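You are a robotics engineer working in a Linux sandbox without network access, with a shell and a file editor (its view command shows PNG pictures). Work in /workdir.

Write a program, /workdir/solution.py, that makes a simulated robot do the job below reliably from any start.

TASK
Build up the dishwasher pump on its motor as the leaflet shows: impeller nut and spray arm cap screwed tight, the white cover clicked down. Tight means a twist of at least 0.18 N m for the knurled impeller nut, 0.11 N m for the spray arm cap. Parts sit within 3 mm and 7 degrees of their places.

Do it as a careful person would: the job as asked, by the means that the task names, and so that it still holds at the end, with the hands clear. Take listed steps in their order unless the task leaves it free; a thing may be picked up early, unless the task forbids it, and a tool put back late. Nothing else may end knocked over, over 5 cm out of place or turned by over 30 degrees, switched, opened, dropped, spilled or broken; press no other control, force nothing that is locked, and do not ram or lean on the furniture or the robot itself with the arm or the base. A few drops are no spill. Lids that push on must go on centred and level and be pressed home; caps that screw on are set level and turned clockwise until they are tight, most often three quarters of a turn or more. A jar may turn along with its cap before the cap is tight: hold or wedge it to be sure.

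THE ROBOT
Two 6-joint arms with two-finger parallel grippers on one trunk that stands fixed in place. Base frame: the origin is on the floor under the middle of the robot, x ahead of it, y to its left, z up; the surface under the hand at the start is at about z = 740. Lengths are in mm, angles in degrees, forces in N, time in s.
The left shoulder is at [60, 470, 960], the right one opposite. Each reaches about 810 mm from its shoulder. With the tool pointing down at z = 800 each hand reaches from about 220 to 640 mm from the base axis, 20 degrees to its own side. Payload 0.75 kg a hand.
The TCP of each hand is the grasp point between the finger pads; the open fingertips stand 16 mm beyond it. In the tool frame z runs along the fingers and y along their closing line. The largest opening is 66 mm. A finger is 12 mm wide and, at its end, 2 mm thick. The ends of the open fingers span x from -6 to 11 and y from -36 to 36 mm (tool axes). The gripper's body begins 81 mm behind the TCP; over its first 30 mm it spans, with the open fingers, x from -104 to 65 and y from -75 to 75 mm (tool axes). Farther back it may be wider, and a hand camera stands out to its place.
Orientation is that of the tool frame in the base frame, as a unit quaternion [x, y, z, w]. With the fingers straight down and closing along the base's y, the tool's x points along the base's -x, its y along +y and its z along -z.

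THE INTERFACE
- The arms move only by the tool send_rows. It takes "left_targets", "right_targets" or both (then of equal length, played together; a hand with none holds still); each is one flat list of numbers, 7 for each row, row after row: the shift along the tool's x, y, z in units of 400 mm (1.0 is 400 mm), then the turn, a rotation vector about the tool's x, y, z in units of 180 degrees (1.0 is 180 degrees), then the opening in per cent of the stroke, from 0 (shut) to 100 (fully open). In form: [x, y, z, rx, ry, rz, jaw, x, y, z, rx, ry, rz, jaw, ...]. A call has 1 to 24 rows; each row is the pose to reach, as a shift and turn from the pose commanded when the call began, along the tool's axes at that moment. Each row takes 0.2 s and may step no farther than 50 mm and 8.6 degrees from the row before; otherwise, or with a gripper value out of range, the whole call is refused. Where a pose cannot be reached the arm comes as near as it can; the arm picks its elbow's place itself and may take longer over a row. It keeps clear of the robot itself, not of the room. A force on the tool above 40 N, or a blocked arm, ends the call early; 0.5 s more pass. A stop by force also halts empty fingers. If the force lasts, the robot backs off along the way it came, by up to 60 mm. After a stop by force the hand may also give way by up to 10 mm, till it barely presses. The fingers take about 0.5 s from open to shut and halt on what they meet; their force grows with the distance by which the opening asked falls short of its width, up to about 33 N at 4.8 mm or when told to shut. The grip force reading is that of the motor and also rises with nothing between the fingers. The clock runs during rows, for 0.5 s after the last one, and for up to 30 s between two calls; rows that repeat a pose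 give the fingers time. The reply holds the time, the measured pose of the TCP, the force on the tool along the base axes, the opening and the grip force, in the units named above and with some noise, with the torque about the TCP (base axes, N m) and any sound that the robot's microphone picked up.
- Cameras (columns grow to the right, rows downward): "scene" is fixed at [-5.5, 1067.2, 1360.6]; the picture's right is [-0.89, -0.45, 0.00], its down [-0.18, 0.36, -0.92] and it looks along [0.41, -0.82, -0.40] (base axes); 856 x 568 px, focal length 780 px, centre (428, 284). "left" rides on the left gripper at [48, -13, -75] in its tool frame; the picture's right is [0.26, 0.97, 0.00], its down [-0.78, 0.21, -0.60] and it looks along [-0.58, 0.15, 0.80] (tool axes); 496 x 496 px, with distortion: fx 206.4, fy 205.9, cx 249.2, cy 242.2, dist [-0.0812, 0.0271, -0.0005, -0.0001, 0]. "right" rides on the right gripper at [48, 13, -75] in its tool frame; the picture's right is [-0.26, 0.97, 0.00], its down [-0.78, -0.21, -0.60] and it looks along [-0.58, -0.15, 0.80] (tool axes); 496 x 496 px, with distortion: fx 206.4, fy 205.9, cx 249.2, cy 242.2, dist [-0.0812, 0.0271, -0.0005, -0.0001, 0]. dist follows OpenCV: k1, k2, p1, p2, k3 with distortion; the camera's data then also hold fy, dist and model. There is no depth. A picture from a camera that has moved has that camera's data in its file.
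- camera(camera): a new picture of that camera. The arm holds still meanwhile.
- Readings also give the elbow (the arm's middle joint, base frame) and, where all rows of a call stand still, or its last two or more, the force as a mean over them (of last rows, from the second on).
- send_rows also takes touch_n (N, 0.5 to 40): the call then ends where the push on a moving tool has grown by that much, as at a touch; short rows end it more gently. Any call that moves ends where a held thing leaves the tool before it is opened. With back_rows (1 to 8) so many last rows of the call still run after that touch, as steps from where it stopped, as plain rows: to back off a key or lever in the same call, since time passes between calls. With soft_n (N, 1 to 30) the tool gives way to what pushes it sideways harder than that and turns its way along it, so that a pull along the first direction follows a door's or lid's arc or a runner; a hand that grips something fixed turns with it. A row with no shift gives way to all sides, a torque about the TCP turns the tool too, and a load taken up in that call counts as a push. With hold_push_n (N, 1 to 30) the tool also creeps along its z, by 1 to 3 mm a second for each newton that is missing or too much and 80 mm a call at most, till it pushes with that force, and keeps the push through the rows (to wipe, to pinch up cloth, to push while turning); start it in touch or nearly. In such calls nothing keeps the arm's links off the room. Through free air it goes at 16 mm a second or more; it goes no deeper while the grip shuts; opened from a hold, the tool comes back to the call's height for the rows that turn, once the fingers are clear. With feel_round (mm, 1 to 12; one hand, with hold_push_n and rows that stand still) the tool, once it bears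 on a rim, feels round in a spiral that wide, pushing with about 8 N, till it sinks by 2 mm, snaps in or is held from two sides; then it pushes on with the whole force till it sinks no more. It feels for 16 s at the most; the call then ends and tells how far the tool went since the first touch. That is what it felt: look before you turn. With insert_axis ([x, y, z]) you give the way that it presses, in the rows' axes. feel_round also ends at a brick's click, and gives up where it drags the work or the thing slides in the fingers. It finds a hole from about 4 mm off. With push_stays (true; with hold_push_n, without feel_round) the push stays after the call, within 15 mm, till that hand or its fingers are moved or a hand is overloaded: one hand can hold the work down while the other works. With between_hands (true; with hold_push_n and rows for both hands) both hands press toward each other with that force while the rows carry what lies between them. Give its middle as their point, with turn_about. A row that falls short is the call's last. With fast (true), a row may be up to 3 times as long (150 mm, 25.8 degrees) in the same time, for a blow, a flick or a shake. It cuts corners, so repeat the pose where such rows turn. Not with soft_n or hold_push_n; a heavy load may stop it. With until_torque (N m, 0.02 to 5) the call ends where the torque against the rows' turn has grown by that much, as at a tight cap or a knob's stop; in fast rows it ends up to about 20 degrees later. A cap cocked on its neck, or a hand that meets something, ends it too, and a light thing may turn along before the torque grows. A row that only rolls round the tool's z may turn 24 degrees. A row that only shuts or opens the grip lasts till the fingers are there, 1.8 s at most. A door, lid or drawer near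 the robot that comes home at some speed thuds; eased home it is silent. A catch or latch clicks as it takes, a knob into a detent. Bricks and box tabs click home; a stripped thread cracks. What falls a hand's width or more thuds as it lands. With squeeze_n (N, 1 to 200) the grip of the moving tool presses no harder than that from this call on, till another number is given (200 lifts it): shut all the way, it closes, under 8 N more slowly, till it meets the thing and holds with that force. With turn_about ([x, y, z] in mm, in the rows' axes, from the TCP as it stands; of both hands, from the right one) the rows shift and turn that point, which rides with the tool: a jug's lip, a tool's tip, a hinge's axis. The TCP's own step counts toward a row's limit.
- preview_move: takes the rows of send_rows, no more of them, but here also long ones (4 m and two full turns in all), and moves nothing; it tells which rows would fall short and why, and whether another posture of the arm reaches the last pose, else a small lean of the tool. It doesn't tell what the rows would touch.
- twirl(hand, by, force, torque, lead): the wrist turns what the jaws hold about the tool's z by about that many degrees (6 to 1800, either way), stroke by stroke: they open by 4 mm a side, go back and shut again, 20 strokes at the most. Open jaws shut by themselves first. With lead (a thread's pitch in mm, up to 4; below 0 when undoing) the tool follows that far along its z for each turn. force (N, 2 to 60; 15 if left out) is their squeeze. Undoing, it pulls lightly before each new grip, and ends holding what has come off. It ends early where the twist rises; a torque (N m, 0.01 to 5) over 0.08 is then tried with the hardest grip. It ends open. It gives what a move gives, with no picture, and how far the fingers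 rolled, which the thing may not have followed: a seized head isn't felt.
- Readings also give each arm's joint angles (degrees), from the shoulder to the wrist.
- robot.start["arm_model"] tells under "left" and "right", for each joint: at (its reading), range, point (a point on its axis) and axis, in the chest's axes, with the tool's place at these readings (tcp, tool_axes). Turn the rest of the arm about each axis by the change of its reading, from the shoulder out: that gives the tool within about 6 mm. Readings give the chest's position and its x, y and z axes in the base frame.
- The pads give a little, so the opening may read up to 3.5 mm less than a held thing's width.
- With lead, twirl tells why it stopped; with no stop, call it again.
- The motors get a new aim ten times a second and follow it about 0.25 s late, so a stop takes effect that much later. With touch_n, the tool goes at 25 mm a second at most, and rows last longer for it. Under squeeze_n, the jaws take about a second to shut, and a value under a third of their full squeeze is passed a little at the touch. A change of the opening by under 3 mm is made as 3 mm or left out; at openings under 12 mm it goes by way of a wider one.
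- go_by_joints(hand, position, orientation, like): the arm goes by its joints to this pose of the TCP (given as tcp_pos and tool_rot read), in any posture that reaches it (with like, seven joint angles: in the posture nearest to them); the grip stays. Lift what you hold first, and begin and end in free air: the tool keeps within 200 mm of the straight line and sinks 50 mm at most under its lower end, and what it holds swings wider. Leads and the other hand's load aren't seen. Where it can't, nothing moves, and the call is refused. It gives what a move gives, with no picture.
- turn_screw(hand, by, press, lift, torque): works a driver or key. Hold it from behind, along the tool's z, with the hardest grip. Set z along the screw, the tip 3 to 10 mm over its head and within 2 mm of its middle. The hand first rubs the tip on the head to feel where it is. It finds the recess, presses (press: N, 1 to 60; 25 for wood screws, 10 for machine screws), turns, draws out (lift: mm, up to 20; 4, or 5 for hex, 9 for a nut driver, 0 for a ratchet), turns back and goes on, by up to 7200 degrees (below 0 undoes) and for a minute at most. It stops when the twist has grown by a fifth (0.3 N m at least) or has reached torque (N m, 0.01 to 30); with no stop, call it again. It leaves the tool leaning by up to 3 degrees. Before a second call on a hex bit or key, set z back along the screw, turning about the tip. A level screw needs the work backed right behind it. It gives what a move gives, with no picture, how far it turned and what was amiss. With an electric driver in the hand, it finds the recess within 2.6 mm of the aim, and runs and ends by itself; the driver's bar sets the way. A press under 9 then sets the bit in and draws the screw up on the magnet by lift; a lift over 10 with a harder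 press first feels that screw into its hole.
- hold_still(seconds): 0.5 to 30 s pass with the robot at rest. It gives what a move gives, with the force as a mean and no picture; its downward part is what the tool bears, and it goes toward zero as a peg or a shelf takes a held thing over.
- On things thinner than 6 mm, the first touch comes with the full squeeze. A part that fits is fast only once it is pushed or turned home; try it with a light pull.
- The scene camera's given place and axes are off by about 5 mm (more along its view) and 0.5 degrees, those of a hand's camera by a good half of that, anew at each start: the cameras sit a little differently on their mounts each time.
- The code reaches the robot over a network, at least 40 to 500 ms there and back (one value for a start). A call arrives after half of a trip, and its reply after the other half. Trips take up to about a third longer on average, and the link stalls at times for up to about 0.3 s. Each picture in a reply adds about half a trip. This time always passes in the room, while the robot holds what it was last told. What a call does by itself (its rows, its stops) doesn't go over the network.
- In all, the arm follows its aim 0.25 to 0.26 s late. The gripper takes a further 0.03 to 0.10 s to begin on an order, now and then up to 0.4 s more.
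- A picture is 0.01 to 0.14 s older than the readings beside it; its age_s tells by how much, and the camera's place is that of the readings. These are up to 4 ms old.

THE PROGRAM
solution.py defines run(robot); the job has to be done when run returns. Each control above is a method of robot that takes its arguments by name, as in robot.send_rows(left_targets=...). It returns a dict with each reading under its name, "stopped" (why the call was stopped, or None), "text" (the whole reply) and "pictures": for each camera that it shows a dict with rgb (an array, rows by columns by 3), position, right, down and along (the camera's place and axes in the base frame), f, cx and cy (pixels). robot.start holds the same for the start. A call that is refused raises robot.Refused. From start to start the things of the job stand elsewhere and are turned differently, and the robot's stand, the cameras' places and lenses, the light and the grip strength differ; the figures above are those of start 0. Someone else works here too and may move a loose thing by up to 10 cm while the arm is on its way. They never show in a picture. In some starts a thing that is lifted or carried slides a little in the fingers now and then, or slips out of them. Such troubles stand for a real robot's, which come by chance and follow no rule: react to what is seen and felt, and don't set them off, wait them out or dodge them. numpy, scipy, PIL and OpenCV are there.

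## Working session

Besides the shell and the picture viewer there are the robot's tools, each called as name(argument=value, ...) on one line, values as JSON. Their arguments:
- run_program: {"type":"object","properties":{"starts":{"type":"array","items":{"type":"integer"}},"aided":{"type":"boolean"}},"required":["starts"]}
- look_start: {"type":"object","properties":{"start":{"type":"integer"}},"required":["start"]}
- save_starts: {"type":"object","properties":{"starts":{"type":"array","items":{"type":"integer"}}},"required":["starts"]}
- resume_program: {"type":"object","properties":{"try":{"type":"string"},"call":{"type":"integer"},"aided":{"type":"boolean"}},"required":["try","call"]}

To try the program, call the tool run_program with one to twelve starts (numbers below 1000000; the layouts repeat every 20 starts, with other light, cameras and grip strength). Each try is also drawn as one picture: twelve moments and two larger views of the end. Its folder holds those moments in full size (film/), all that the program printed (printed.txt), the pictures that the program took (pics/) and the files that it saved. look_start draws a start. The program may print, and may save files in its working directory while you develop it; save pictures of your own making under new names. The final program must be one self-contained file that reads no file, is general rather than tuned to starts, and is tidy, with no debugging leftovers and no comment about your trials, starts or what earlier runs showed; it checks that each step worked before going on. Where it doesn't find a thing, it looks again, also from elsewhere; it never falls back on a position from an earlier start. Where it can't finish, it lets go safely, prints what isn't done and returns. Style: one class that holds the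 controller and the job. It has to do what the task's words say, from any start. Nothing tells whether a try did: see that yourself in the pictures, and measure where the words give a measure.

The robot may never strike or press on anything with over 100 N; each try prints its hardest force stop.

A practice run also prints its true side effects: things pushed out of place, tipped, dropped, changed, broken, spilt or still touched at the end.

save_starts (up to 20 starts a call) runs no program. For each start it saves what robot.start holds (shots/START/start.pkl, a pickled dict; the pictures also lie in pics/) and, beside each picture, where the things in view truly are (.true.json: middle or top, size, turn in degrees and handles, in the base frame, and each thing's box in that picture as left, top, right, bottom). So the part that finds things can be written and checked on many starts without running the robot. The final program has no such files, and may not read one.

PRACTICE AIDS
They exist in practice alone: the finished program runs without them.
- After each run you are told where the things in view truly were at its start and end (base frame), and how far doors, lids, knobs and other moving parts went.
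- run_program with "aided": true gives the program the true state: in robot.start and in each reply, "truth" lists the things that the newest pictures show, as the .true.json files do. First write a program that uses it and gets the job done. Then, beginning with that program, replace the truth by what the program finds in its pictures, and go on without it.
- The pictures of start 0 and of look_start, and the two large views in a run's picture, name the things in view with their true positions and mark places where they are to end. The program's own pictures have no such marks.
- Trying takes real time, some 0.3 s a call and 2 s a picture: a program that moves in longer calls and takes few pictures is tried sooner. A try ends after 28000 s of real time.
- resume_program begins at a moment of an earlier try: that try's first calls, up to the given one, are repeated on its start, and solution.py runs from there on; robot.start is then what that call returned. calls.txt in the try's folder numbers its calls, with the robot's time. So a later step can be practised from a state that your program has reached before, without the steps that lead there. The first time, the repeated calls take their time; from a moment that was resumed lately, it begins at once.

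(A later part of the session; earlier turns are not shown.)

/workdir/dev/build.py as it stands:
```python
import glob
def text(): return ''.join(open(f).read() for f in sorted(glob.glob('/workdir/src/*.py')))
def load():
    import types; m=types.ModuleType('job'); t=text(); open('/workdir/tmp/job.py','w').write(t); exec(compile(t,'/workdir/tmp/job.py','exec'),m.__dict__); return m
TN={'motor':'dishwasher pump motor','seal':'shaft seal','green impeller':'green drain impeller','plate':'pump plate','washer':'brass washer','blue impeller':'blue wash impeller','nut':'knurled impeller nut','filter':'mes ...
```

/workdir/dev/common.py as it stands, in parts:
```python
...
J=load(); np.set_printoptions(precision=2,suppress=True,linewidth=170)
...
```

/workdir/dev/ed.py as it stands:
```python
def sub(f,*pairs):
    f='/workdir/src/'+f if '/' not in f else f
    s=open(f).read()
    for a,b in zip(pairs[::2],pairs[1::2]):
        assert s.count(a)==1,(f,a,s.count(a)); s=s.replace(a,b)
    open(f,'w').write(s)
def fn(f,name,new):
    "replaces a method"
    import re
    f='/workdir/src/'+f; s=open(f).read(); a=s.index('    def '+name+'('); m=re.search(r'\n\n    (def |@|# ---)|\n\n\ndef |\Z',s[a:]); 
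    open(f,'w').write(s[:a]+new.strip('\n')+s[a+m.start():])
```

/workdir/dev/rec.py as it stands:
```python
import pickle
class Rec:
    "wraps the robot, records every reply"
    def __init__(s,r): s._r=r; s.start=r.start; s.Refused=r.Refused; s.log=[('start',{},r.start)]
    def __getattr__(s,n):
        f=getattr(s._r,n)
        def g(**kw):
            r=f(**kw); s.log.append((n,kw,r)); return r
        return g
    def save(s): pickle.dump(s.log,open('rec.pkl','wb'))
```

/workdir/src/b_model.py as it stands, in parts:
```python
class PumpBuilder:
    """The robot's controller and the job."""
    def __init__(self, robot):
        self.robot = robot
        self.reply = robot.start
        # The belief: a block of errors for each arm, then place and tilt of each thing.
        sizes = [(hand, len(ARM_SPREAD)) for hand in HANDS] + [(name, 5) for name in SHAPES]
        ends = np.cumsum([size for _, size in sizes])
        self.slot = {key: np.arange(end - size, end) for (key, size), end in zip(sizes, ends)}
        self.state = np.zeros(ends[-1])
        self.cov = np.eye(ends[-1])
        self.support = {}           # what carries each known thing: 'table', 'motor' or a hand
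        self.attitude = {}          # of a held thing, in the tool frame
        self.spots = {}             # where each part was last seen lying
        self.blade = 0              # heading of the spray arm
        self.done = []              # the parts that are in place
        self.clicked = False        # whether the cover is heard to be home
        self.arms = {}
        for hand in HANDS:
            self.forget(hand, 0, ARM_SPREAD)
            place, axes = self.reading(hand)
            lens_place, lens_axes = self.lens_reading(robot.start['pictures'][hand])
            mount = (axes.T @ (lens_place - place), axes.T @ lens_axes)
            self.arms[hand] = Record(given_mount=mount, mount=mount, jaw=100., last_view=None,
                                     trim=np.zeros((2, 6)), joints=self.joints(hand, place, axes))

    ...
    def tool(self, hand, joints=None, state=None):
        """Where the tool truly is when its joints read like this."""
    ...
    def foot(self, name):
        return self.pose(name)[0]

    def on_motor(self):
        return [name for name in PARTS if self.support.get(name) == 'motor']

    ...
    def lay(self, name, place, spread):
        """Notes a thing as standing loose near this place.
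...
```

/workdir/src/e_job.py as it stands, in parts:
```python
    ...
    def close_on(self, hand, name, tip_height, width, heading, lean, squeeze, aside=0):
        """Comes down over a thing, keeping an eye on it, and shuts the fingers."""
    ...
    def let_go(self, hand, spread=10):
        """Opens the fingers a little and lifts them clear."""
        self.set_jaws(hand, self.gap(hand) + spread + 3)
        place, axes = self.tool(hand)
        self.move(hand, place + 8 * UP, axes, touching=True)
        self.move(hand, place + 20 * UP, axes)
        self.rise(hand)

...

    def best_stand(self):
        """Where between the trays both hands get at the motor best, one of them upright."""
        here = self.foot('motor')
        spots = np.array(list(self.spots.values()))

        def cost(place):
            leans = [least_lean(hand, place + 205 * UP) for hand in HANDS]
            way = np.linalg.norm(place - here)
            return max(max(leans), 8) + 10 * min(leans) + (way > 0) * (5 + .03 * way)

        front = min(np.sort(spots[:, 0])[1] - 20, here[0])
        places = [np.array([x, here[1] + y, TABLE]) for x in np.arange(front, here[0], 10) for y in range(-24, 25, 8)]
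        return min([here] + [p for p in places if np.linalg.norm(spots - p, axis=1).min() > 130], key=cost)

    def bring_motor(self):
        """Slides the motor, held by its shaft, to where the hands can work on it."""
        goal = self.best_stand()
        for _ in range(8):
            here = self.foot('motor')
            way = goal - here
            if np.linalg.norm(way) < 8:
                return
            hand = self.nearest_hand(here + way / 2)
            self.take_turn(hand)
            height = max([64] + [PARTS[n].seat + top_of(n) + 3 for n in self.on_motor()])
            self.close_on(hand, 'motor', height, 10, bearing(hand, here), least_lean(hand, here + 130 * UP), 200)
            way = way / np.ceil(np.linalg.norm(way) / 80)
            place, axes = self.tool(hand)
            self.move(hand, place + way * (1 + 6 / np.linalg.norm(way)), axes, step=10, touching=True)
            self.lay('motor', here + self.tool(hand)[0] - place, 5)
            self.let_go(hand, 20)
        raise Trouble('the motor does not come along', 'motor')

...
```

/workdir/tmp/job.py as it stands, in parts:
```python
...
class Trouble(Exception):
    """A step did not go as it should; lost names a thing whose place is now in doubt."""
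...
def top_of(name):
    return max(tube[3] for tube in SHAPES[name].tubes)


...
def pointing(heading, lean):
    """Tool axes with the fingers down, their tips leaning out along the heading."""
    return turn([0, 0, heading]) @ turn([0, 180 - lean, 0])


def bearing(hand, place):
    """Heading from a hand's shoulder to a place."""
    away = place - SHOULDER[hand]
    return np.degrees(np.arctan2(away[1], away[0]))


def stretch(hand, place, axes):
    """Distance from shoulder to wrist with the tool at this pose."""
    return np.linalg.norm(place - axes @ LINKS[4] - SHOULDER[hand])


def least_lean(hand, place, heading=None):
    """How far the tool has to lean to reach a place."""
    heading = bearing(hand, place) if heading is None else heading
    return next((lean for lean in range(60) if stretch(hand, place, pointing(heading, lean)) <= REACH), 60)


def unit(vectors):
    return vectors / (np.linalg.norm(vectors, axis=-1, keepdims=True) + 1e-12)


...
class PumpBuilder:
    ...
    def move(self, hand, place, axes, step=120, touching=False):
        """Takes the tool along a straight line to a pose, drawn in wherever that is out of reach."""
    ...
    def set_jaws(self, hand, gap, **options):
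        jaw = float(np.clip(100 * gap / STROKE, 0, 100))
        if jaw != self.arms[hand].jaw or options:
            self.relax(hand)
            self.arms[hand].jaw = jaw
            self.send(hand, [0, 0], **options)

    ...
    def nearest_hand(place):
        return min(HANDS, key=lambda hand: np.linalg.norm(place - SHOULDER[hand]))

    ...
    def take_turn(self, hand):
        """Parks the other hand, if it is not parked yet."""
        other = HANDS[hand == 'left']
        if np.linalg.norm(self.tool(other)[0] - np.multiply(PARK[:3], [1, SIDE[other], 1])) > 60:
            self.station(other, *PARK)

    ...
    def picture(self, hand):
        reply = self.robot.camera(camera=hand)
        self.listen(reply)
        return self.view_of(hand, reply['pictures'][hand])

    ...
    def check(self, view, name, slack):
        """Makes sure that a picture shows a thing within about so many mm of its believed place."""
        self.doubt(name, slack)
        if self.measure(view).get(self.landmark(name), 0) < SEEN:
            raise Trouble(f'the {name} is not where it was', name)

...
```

```bash
cd /workdir/dev && export OMP_NUM_THREADS=1; python - <<'E'
from ed import *
fn('e_job.py','best_stand','''
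    def best_stand(self):
        """Where between the trays both hands get at the motor best, one of them upright."""
        here = self.foot('motor')
        left, right = ([spot for name, spot in self.spots.items() if PARTS[name].hand == hand] for hand in HANDS)
        front = sorted(spot[0] for spot in left + right)[1] - 25
        lane = np.arange(max(spot[1] for spot in right) + 140, min(spot[1] for spot in left) - 122, 6)

        def cost(place):
            near, far = sorted(stretch(hand, place + 190 * UP, pointing(0, 0)) for hand in HANDS)
            way = np.linalg.norm(place - here)
            return max(near, 560) + max(far, 590) / 3 + (way > 0) * (8 + .05 * way)

        return min([here] + [np.array([x, y, TABLE]) for x in np.arange(front, here[0], 10) for y in lane], key=cost)
''')
fn('e_job.py','bring_motor','''
    def drag(self, hand, way):
        """Slides what a hand grips along the table; the soft arm has to be aimed well ahead of it."""
        aim, axes = self.tool(hand)
        end, ahead = aim + way, unit(way)
        for _ in range(60):
            place = self.tool(hand)[0]
            rest = (end - place) * [1, 1, 0]
            if rest @ ahead < 3 or np.linalg.norm(aim - place) > 60 or self.gap(hand) < 5:
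                break
            aim = aim + np.clip(rest - ahead * max(rest @ ahead - 8, 0), -8, 8)
            self.move(hand, aim, axes, touching=True)

    def bring_motor(self):
        """Slides the motor, held low on its shaft, to where the hands can work on it."""
        height = max([64] + [PARTS[name].seat + top_of(name) + 3 for name in self.on_motor()])
        if height > 100 or np.linalg.norm(self.foot('motor') - self.stand) < 20:
            return
        goal = self.best_stand()
        for _ in range(4):
            here = self.foot('motor')
            if np.linalg.norm(goal - here) < 12:
                self.stand = here
                return
            hand = self.nearest_hand(here)
            self.take_turn(hand)
            self.close_on(hand, 'motor', height, 10, bearing(hand, here), least_lean(hand, here + 135 * UP), 200)
            here, start = self.foot('motor'), self.tool(hand)[0]
            self.drag(hand, goal - here)
            self.lay('motor', here + self.tool(hand)[0] - start, 3)
            self.let_go(hand, 20)
            self.set_jaws(hand, STROKE)
            self.check(self.picture(hand), 'motor', 3)
        raise Trouble('the motor does not come along', 'motor')
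''')
sub('b_model.py','''        self.blade = 0 ''','''        self.stand = np.zeros(3)    # where the motor was brought to
        self.blade = 0 ''')
E
cat lay.py; cat > t11.py <<'E'
from common import *
import json,glob
for s in range(20):
    T={}
    for f in glob.glob(f'/workdir/shots/{s}/pics/*.true.json'):
        d=json.load(open(f)); d=d if isinstance(d,list) else d.get('things',d)
        for t in d: T[(t['name'],tuple(t['centre']))]=t
    b=J.PumpBuilder.__new__(J.PumpBuilder); b.spots={}
    for n in J.PARTS:
        c=[t for t in T.values() if t['name']==TN[n]]
        if c: b.spots[n]=np.array(c[-1 if n=='upper ring' else 0]['centre'])
    m=np.r_[[t for t in T.values() if t['name']==TN['motor']][0]['centre'][:2],740]; b.foot=lambda n:m
    g=b.best_stand(); print(s,len(b.spots),m[:2],g[:2],[round(J.stretch(h,g+190*J.UP,J.pointing(0,0))) for h in J.HANDS],[J.least_lean(h,g+215*J.UP) for h in J.HANDS],'arm',J.least_lean('right',g+215*J.UP,15))
E
python t11.py
```

```text
import json,glob,numpy as np
def layout(s):
    seen={}
    for f in glob.glob(f'/workdir/shots/{s}/pics/*.true.json'):
        d=json.load(open(f))
        for t in (d if isinstance(d,list) else d.get('things',d)): seen[(t['name'],tuple(t['centre']))]=t
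    return list(seen.values())
0 12 [613. -53.] [394. -55.] [645, 559] [19, 0] arm 0
1 12 [593.  70.] [385.  49.] [558, 635] [0, 16] arm 23
2 12 [407.  -7.] [340. -16.] [586, 560] [2, 0] arm 0
3 12 [474.  49.] [345.  19.] [560, 591] [0, 4] arm 5
4 12 [585. 112.] [391.  54.] [558, 643] [0, 18] arm 25
5 12 [461. -49.] [340. -18.] [588, 558] [3, 0] arm 0
6 12 [444.  47.] [333.  23.] [551, 589] [0, 3] arm 4
7 12 [484.  35.] [341.  18.] [559, 588] [0, 3] arm 4
8 12 [372.  11.] [336.  17.] [557, 585] [0, 2] arm 3
9 12 [505. -94.] [340. -63.] [626, 522] [14, 0] arm 0
10 12 [508. -41.] [352. -26.] [600, 558] [6, 0] arm 0
11 12 [ 530. -111.] [339. -77.] [637, 511] [17, 0] arm 0
12 12 [424. -51.] [339. -17.] [586, 558] [2, 0] arm 0
13 12 [527. -56.] [394. -57.] [647, 558] [20, 0] arm 0
14 12 [544.  40.] [346.  21.] [559, 593] [0, 4] arm 6
15 12 [496.  43.] [343.  18.] [560, 589] [0, 3] arm 4
16 12 [459.  42.] [336.  22.] [553, 589] [0, 3] arm 4
17 12 [473.   7.] [342.  19.] [558, 589] [0, 3] arm 4
18 12 [433. -90.] [335. -67.] [627, 517] [14, 0] arm 0
19 12 [450.  45.] [343.  20.] [558, 591] [0, 4] arm 5
```

```bash
cd /workdir; wc src/*.py dev/harness.py; cat src/a_head.py src/b_model.py
```

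```text
  233  1618 11135 src/a_head.py
  131   752  6310 src/b_model.py
  374  2418 20822 src/c_vision.py
  195  1046  9472 src/d_motion.py
  424  2202 20164 src/e_job.py
   99   465  6623 dev/harness.py
 1456  8501 74526 total
"""Builds up the dishwasher pump on its motor.

Every part is round, so it is found and measured by fitting its circles to the
edges in the hand cameras' pictures.  One Kalman filter holds the poses of the
parts together with the errors of both arms, so each picture also calibrates
the arm that took it.  Lengths are in mm, angles in degrees, forces in N.
"""
import itertools
import re
from types import SimpleNamespace as Record

import cv2
import numpy as np
from scipy.spatial.transform import Rotation

UP = np.array([0., 0., 1.])
HANDS = ('left', 'right')

# The arms.
SIDE = {'left': 1, 'right': -1}
SHOULDER = {hand: np.array([60., 470. * SIDE[hand], 960.]) for hand in HANDS}
LINKS = np.array([[0, 0, 0], [59.5, 0, 300], [0, 0, 300], [0, 0, 0], [0, 0, 199.75], [0, 0, 0]])
JOINT_AXES = (2, 1, 1, 2, 1, 2)
REACH = 588                     # shoulder to wrist, with the elbow still a little bent
# How far a command must lead each joint to move it backward and forward against friction.
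LEAD = np.array([[-.17, -.3, -.88, -.17, -.22, -.15], [.17, .55, .1, .17, .2, .15]])
LEAD_PER_MM = np.outer([-.00467, -.00172], np.eye(6)[1])        # grows with the wrist's reach
LEAST_STEP = np.array([.04, .08, .1, .1, .1, .2])               # a joint rests through smaller ones
LEARNING = np.array([.2, .5, .2, .15, .15, .1])                 # how fast the leads adapt
# Spread of an arm's errors: joint zeros, shift and tilt of its base, play at the tool.
ARM_SPREAD = np.array([1, 1, 1, 3.5, 2, 2, 4, 4, 3, .5, .5, .2, .2, .2, .6, .6, .6])

# One finger in the tool frame with the jaws shut: its sharp edges and its bulk.
FINGER_EDGES = (((-1, .01, 15.3), (4, -.09, 16.1), 5),
                ((-19.13, 4.93, -34), (-2.39, .27, 13), 30),
                ((8.95, 4.35, 12), (13.57, 13.37, -10), 25))
FINGER_HULLS = (((8, 0, 16.8), (8, 2.4, 16.8), (-1.7, 0, 15.1), (-1.7, 2.4, 15.1),
                 (-23, 6, -45), (-23, 45, -45), (17, 5, -27), (17.3, 20.5, -27)),
                tuple((x, y, z) for y in (5.5, 45) for x, z in (
                    (17, -25), (27, -30), (32, -40), (28, -52), (-22, -45), (-30, -70), (10, -70))))
BODY = np.array([(x, y, -81) for x in np.linspace(-104, 65, 15) for y in np.linspace(-75, 75, 13)])
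STROKE = 66.

TABLE, TRAY = 740., 744.
SEEN = .28                      # least fit of an outline at which a thing counts as seen
CLEARLY_SEEN = .42              # the same, where it is not known to be

# The things, measured from the middle of their foot.
#   tubes    solid rings (inner radius, outer radius, bottom, top)
#   circles  sharp edges (radius, height); a negative radius is the edge of a hollow
#   walls    upright outlines (radius, bottom, top)
#   face     a circle on a plain upper face, and the colour there
SHAPES = {
    'motor': Record(
        tubes=((0, 62, 0, 42), (0, 69.8, 42, 46.5), (67, 69.8, 46.5, 56), (34.2, 37.7, 46.5, 70.2),
               (0, 5, 46.5, 111), (0, 3.8, 111, 123)),
        circles=((69.8, 56), (-67, 56), (37.7, 70.2), (-34.2, 70.2), (3.8, 123)),
        walls=(), face=(52, 46.5), colour='black'),
    'seal': Record(
        tubes=((5.45, 14, 1.2, 8.6),), circles=((14, 9), (14.1, 1.2), (-5.45, 8.5)),
        walls=((14.1, 1, 9),), face=(9.7, 9), colour='black'),
    'green impeller': Record(
        tubes=((5.3, 28.8, 0, 2), (5.3, 9.3, 2, 28.7)),
        circles=((29, 2.2), (9.4, 28.7), (-5.2, 28.8)),
        walls=(), face=(20, 3), colour='green'),
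    'plate': Record(
        tubes=((10.7, 46, 0, 3), (38, 40.5, 3, 8.6), (10.7, 16.7, 3, 12.4)),
        circles=((46, 3.2), (-38, 8.7), (16.7, 12.3), (-10.7, 12.7)),
        walls=(), face=(28, 3), colour='pale'),
    'washer': Record(
        tubes=((5.6, 10.6, .8, 7.7),), circles=((10.6, 8), (10.9, .8), (-6, 7.8)),
        walls=((10.7, 1, 8),), face=(8.3, 8), colour='yellow'),
    'blue impeller': Record(
        tubes=((5.3, 30, 0, 1.5), (5.3, 9.3, 1.5, 20)),
        circles=((30.1, 1.5), (9.3, 20), (-5.25, 20)),
        walls=(), face=(20, 3), colour='blue'),
    'nut': Record(
        tubes=((4.3, 12.5, .7, 11.4),), circles=((12.5, 12), (12.7, .7), (-4.25, 11.3)),
        walls=((12.5, 1, 12),), face=(8.5, 12), colour='pale'),
    'filter': Record(
        tubes=((61.5, 65.3, 0, 45),), circles=((65.3, 45), (-61.5, 45), (65.3, 0), (-61.5, 0)),
        walls=(), face=(63.3, 45), colour='pale'),
    'cover': Record(
        tubes=((0, 46.2, 0, 50), (0, 44.9, 50, 55), (8.5, 12, 55, 101.2)),
        circles=((44.9, 55), (46.3, 0), (12, 101.6), (-8.5, 101)),
        walls=((46.2, 0, 50), (12.2, 64, 100)), face=(32, 56), colour='pale'),
    'ring': Record(
        tubes=((13.3, 19.9, 1.2, 7.7),), circles=((19.8, 8), (20.1, 1.3), (-13.3, 7.5), (-13.2, 1.2)),
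        walls=((20, 1, 8),), face=(16.6, 8), colour='red'),
    'spray arm': Record(
        tubes=((13.3, 24.7, .9, 17.2),), circles=((24.7, 17.8), (-13.2, 17), (-13.3, .9)),
        walls=(), face=(19, 18), colour='pale'),
    'cap': Record(
        tubes=((0, 19.6, 2, 15), (0, 16.9, 15, 22)), circles=((16.9, 22), (19.7, 2)),
        walls=((19.7, 2, 15),), face=(10, 23), colour='black'),
}
SHAPES['lower ring'] = SHAPES['upper ring'] = SHAPES.pop('ring')
BLADE_EDGE = np.linspace((32, 17, 13), (140, 11, 13), 28)       # of the spray arm
BLADE_HEADING = 15              # set down like this, the blades stay clear of both trays

# The parts in the leaflet's order.
#   width, grip   how wide the part is between the pads, and the fingertips' height over its foot
#   onto, mouth   what it goes over, and the height at which it begins to
#   let_go, seat  heights of its foot when the fingers open, and when it is in place
PARTS = {name: Record(**dict(zip(('hand', 'width', 'grip', 'squeeze', 'onto', 'mouth', 'let_go', 'seat'), row)))
         for name, *row in (
             ('seal', 'left', 28, 2, 10, 'motor', 123, 62, 46),
             ('green impeller', 'left', 19, 17, 20, 'motor', 123, 60, 55),
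             ('plate', 'left', 33.5, 5, 20, 'motor', 84, 73, 70),
             ('washer', 'left', 22, 2, 20, 'motor', 123, 88, 84),
             ('blue impeller', 'left', 18.5, 13, 20, 'motor', 123, 96, 92),
             ('nut', 'left', 25.5, 3, 20, 'motor', 123, 118.5, 112),
             ('filter', 'left', 3.8, 29, 20, 'motor', 56, 47.5, 46),
             ('cover', 'right', 24.5, 62, 30, 'motor', 86, 77.5, 74),
             ('lower ring', 'right', 40, 2, 20, 'cover', 176, 137, 133),
             ('spray arm', 'right', 50, 5, 25, 'cover', 176, 144, 141),
             ('upper ring', 'right', 40, 2, 20, 'cover', 176, 162, 159),
             ('cap', 'right', 39.5, 6, 20, 'cover', 177, 173.5, 167))}
# The growth of the twist that ends a stroke (N m; the wrist runs on by some degrees after it),
# and the push while turning, which also keeps the cover from being levered off.
THREADS = {'nut': (.21, 3), 'cap': (.16, 12)}

# The corners of the part of the table on which the motor and each hand's parts can be.
REGIONS = {'motor': ((230, -230), (730, 230)), 'left': ((200, -180), (780, 560)), 'right': ((200, -600), (780, 180))}
# Where each hand looks from (x, y to its own side, z, lean), first and when something is missing.
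SURVEY = ((380, 140, 960, 0), (540, 130, 980, 15), (560, 380, 980, 0), (380, 400, 960, 0))
SEARCH = ((300, 250, 980, 0), (470, 260, 960, 0), (580, 250, 960, 15), (420, 30, 990, 15),
          (480, 480, 960, 0))
PARK = (300, 420, 1000, 20)
ATTEMPTS = 7                    # for each part


class Trouble(Exception):
    """A step did not go as it should; lost names a thing whose place is now in doubt."""

    def __init__(self, message, lost=None):
        super().__init__(message)
        self.lost = lost


def radius_of(name):
    return max(tube[1] for tube in SHAPES[name].tubes)


def top_of(name):
    return max(tube[3] for tube in SHAPES[name].tubes)


def turn(vector):
    """Rotation matrix of a rotation vector."""
    return cv2.Rodrigues(np.radians(np.asarray(vector, float)))[0]


def turn_of(matrix):
    """Rotation vector of a rotation matrix."""
    return Rotation.from_matrix(matrix).as_rotvec(degrees=True)


def pointing(heading, lean):
    """Tool axes with the fingers down, their tips leaning out along the heading."""
    return turn([0, 0, heading]) @ turn([0, 180 - lean, 0])


def bearing(hand, place):
    """Heading from a hand's shoulder to a place."""
    away = place - SHOULDER[hand]
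    return np.degrees(np.arctan2(away[1], away[0]))


def stretch(hand, place, axes):
    """Distance from shoulder to wrist with the tool at this pose."""
    return np.linalg.norm(place - axes @ LINKS[4] - SHOULDER[hand])


def least_lean(hand, place, heading=None):
    """How far the tool has to lean to reach a place."""
    heading = bearing(hand, place) if heading is None else heading
    return next((lean for lean in range(60) if stretch(hand, place, pointing(heading, lean)) <= REACH), 60)


def unit(vectors):
    return vectors / (np.linalg.norm(vectors, axis=-1, keepdims=True) + 1e-12)


def circle(radius, height, count):
    angle = np.arange(count) * 2 * np.pi / count
    return np.c_[radius * np.cos(angle), radius * np.sin(angle), np.full(count, height)]


def sample(image, pixels, mode=cv2.INTER_LINEAR):
    """The image at a two-dimensional array of pixel positions."""
    return cv2.remap(image, pixels.astype(np.float32), None, mode)


def edge_field(image):
    """Each pixel's edge direction, as its doubled angle, fading to zero off an edge."""
    gx = cv2.Sobel(image, cv2.CV_32F, 1, 0, scale=1 / 8)
    gy = cv2.Sobel(image, cv2.CV_32F, 0, 1, scale=1 / 8)
    power = (gx * gx + gy * gy).mean(2)
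    field = np.dstack([(gx * gx - gy * gy).mean(2), 2 * (gx * gy).mean(2)])
    return field / (cv2.dilate(power, np.ones((3, 3), np.uint8)) + 2.5)[..., None]


def doubled(normals):
    return np.stack([normals[..., 0] ** 2 - normals[..., 1] ** 2,
                     2 * normals[..., 0] * normals[..., 1]], -1)


def blocked(points, eye, tubes, margin):
    """Whether the tubes, shrunk by the margin, stand between each point and the eye."""
    ray = eye - points
    rise = np.where(np.abs(ray[:, 2]) < 1e-6, 1e-6, ray[:, 2])
    a = (ray[:, :2] ** 2).sum(1) + 1e-12
    b = (points[:, :2] * ray[:, :2]).sum(1)
    c = (points[:, :2] ** 2).sum(1)
    hit = np.zeros(len(points), bool)
    for inner, outer, bottom, top in tubes:
        ends = np.sort(np.clip((np.array([[bottom + margin], [top - margin]]) - points[:, 2]) / rise,
                               0, 1), 0)
        along = np.vstack([ends, np.clip(-b / a, *ends)])
        radius = np.sqrt(np.maximum(a * along ** 2 + 2 * b * along + c, 0))
        hit |= ((ends[1] > ends[0]) & (radius[2] < outer - margin)
                & (radius[:2].max(0) > (inner + margin if inner else -1)))
    return hit


def behind_blades(points, eye):
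    """Whether the spray arm's blades stand between each point and the eye."""
    share = (BLADE_EDGE[0, 2] - points[:, 2]) / (eye[2] - points[:, 2] + 1e-9)
    out, aside, _ = np.abs(points + share[:, None] * (eye - points)).T
    return (share > 0) & (share < 1) & (out > 16) & (out < 150) & (aside < 22 - out / 18)


class PumpBuilder:
    """The robot's controller and the job."""

    def __init__(self, robot):
        self.robot = robot
        self.reply = robot.start
        # The belief: a block of errors for each arm, then place and tilt of each thing.
        sizes = [(hand, len(ARM_SPREAD)) for hand in HANDS] + [(name, 5) for name in SHAPES]
        ends = np.cumsum([size for _, size in sizes])
        self.slot = {key: np.arange(end - size, end) for (key, size), end in zip(sizes, ends)}
        self.state = np.zeros(ends[-1])
        self.cov = np.eye(ends[-1])
        self.support = {}           # what carries each known thing: 'table', 'motor' or a hand
        self.attitude = {}          # of a held thing, in the tool frame
        self.spots = {}             # where each part was last seen lying
        self.stand = np.zeros(3)    # where the motor was brought to
        self.blade = 0              # heading of the spray arm
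        self.done = []              # the parts that are in place
        self.clicked = False        # whether the cover is heard to be home
        self.arms = {}
        for hand in HANDS:
            self.forget(hand, 0, ARM_SPREAD)
            place, axes = self.reading(hand)
            lens_place, lens_axes = self.lens_reading(robot.start['pictures'][hand])
            mount = (axes.T @ (lens_place - place), axes.T @ lens_axes)
            self.arms[hand] = Record(given_mount=mount, mount=mount, jaw=100., last_view=None,
                                     trim=np.zeros((2, 6)), joints=self.joints(hand, place, axes))

    # ------------------------------------------------------------------ kinematics

    @staticmethod
    def chain(hand, joints):
        """Tool pose at these joint angles, and its derivative (shift, then turn)."""
        place, axes, hinges, pivots = SHOULDER[hand], np.eye(3), [], []
        for angle, axis, link in zip(joints, JOINT_AXES, LINKS):
            hinges.append(axes[:, axis])
            pivots.append(place)
            axes = axes @ turn(np.eye(3)[axis] * angle)
            place = place + axes @ link
        return place, axes, np.c_[np.radians(np.cross(hinges, place - np.array(pivots))), hinges].T

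    def solve(self, forward, hand, place, axes, joints, calm=0):
        """Joint angles near the given ones at which forward() gives the pose.

        calm keeps the forearm from rolling far where the wrist is nearly straight.
        """
        weight, calm = np.array([1, 1, 1, 3, 3, 3]), calm * np.eye(6)[3]
        for _ in range(8):
            at, frame = forward(hand, joints)[:2]
            slope = self.chain(hand, joints)[2] * weight[:, None]
            miss = np.r_[place - at, turn_of(axes @ frame.T)] * weight
            step = np.linalg.solve(slope.T @ slope + np.diag(calm + .05), slope.T @ miss - calm * joints)
            joints = joints + step / max(1, np.abs(step).max() / 20)
            if np.abs(step).max() < .005:
                break
        return joints

    def reading(self, hand):
        return (np.array(self.reply[hand + '_tcp_pos'], float),
                Rotation.from_quat(self.reply[hand + '_tool_rot']).as_matrix())

    @staticmethod
    def lens_reading(picture):
        left, _, right = np.linalg.svd(np.c_[picture['right'], picture['down'], picture['along']])
        return np.array(picture['position'], float), left @ right

    def joints(self, hand, place, axes):
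        """The arm's angles as read, refined by the more finely read pose."""
        sign = -SIDE[hand]
        read = np.delete(self.reply[hand + '_joint angles'], 2) * [sign, 1, 1, sign, 1, sign]
        return self.solve(self.chain, hand, place, axes, read)

    def tool(self, hand, joints=None, state=None):
        """Where the tool truly is when its joints read like this."""
        error = (self.state if state is None else state)[self.slot[hand]]
        joints = self.arms[hand].joints if joints is None else joints
        place, axes, _ = self.chain(hand, joints + error[:6])
        base = turn([error[9], error[10], 0])
        place = SHOULDER[hand] + error[6:9] + base @ (place - SHOULDER[hand])
        axes = base @ axes
        return place + axes @ error[14:17], axes @ turn(error[11:14])

    # ------------------------------------------------------------------ belief

    def forget(self, key, value, spread):
        """Starts a block of the belief afresh."""
        slot = self.slot[key]
        self.state[slot] = value
        self.cov[slot, :] = self.cov[:, slot] = 0
        self.cov[slot, slot] = np.square(spread)

    def loosen(self, key, spread):
        self.cov[self.slot[key], self.slot[key]] += np.square(spread)

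    def pose(self, name, state=None):
        """Middle of a thing's foot, and its axes."""
        state = self.state if state is None else state
        own = state[self.slot[name]]
        place, axes, support = own[:3], turn([own[3], own[4], 0]), self.support[name]
        if support in HANDS:
            origin, frame = self.tool(support, state=state)
            frame = frame @ self.attitude[name]
            return origin + frame @ place, frame @ axes
        if name == 'spray arm':
            axes = axes @ turn([0, 0, self.blade])
        return place + (state[self.slot['motor']][:3] if support == 'motor' else 0), axes

    def foot(self, name):
        return self.pose(name)[0]

    def on_motor(self):
        return [name for name in PARTS if self.support.get(name) == 'motor']

    def landmark(self, name):
        """What shows best where a thing is: the motor is hidden once the filter is on."""
        return 'filter' if name == 'motor' and 'filter' in self.on_motor() else name

    def lay(self, name, place, spread):
        """Notes a thing as standing loose near this place.

        At first the parts lie on the trays; later one may be on the table as well.
        """
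        self.support[name] = 'table'
        slack = (.01, .1) if name == 'motor' else (3, 1) if self.spots else (1.2, .1)
        self.forget(name, [place[0], place[1], TABLE if name == 'motor' else TRAY, 0, 0],
                    [spread, spread, slack[0], slack[1], slack[1]])

    def set_on_motor(self, name, height):
        self.support[name] = 'motor'
        self.forget(name, [0, 0, height, 0, 0], [.5, .5, .5, .3, .3])
```

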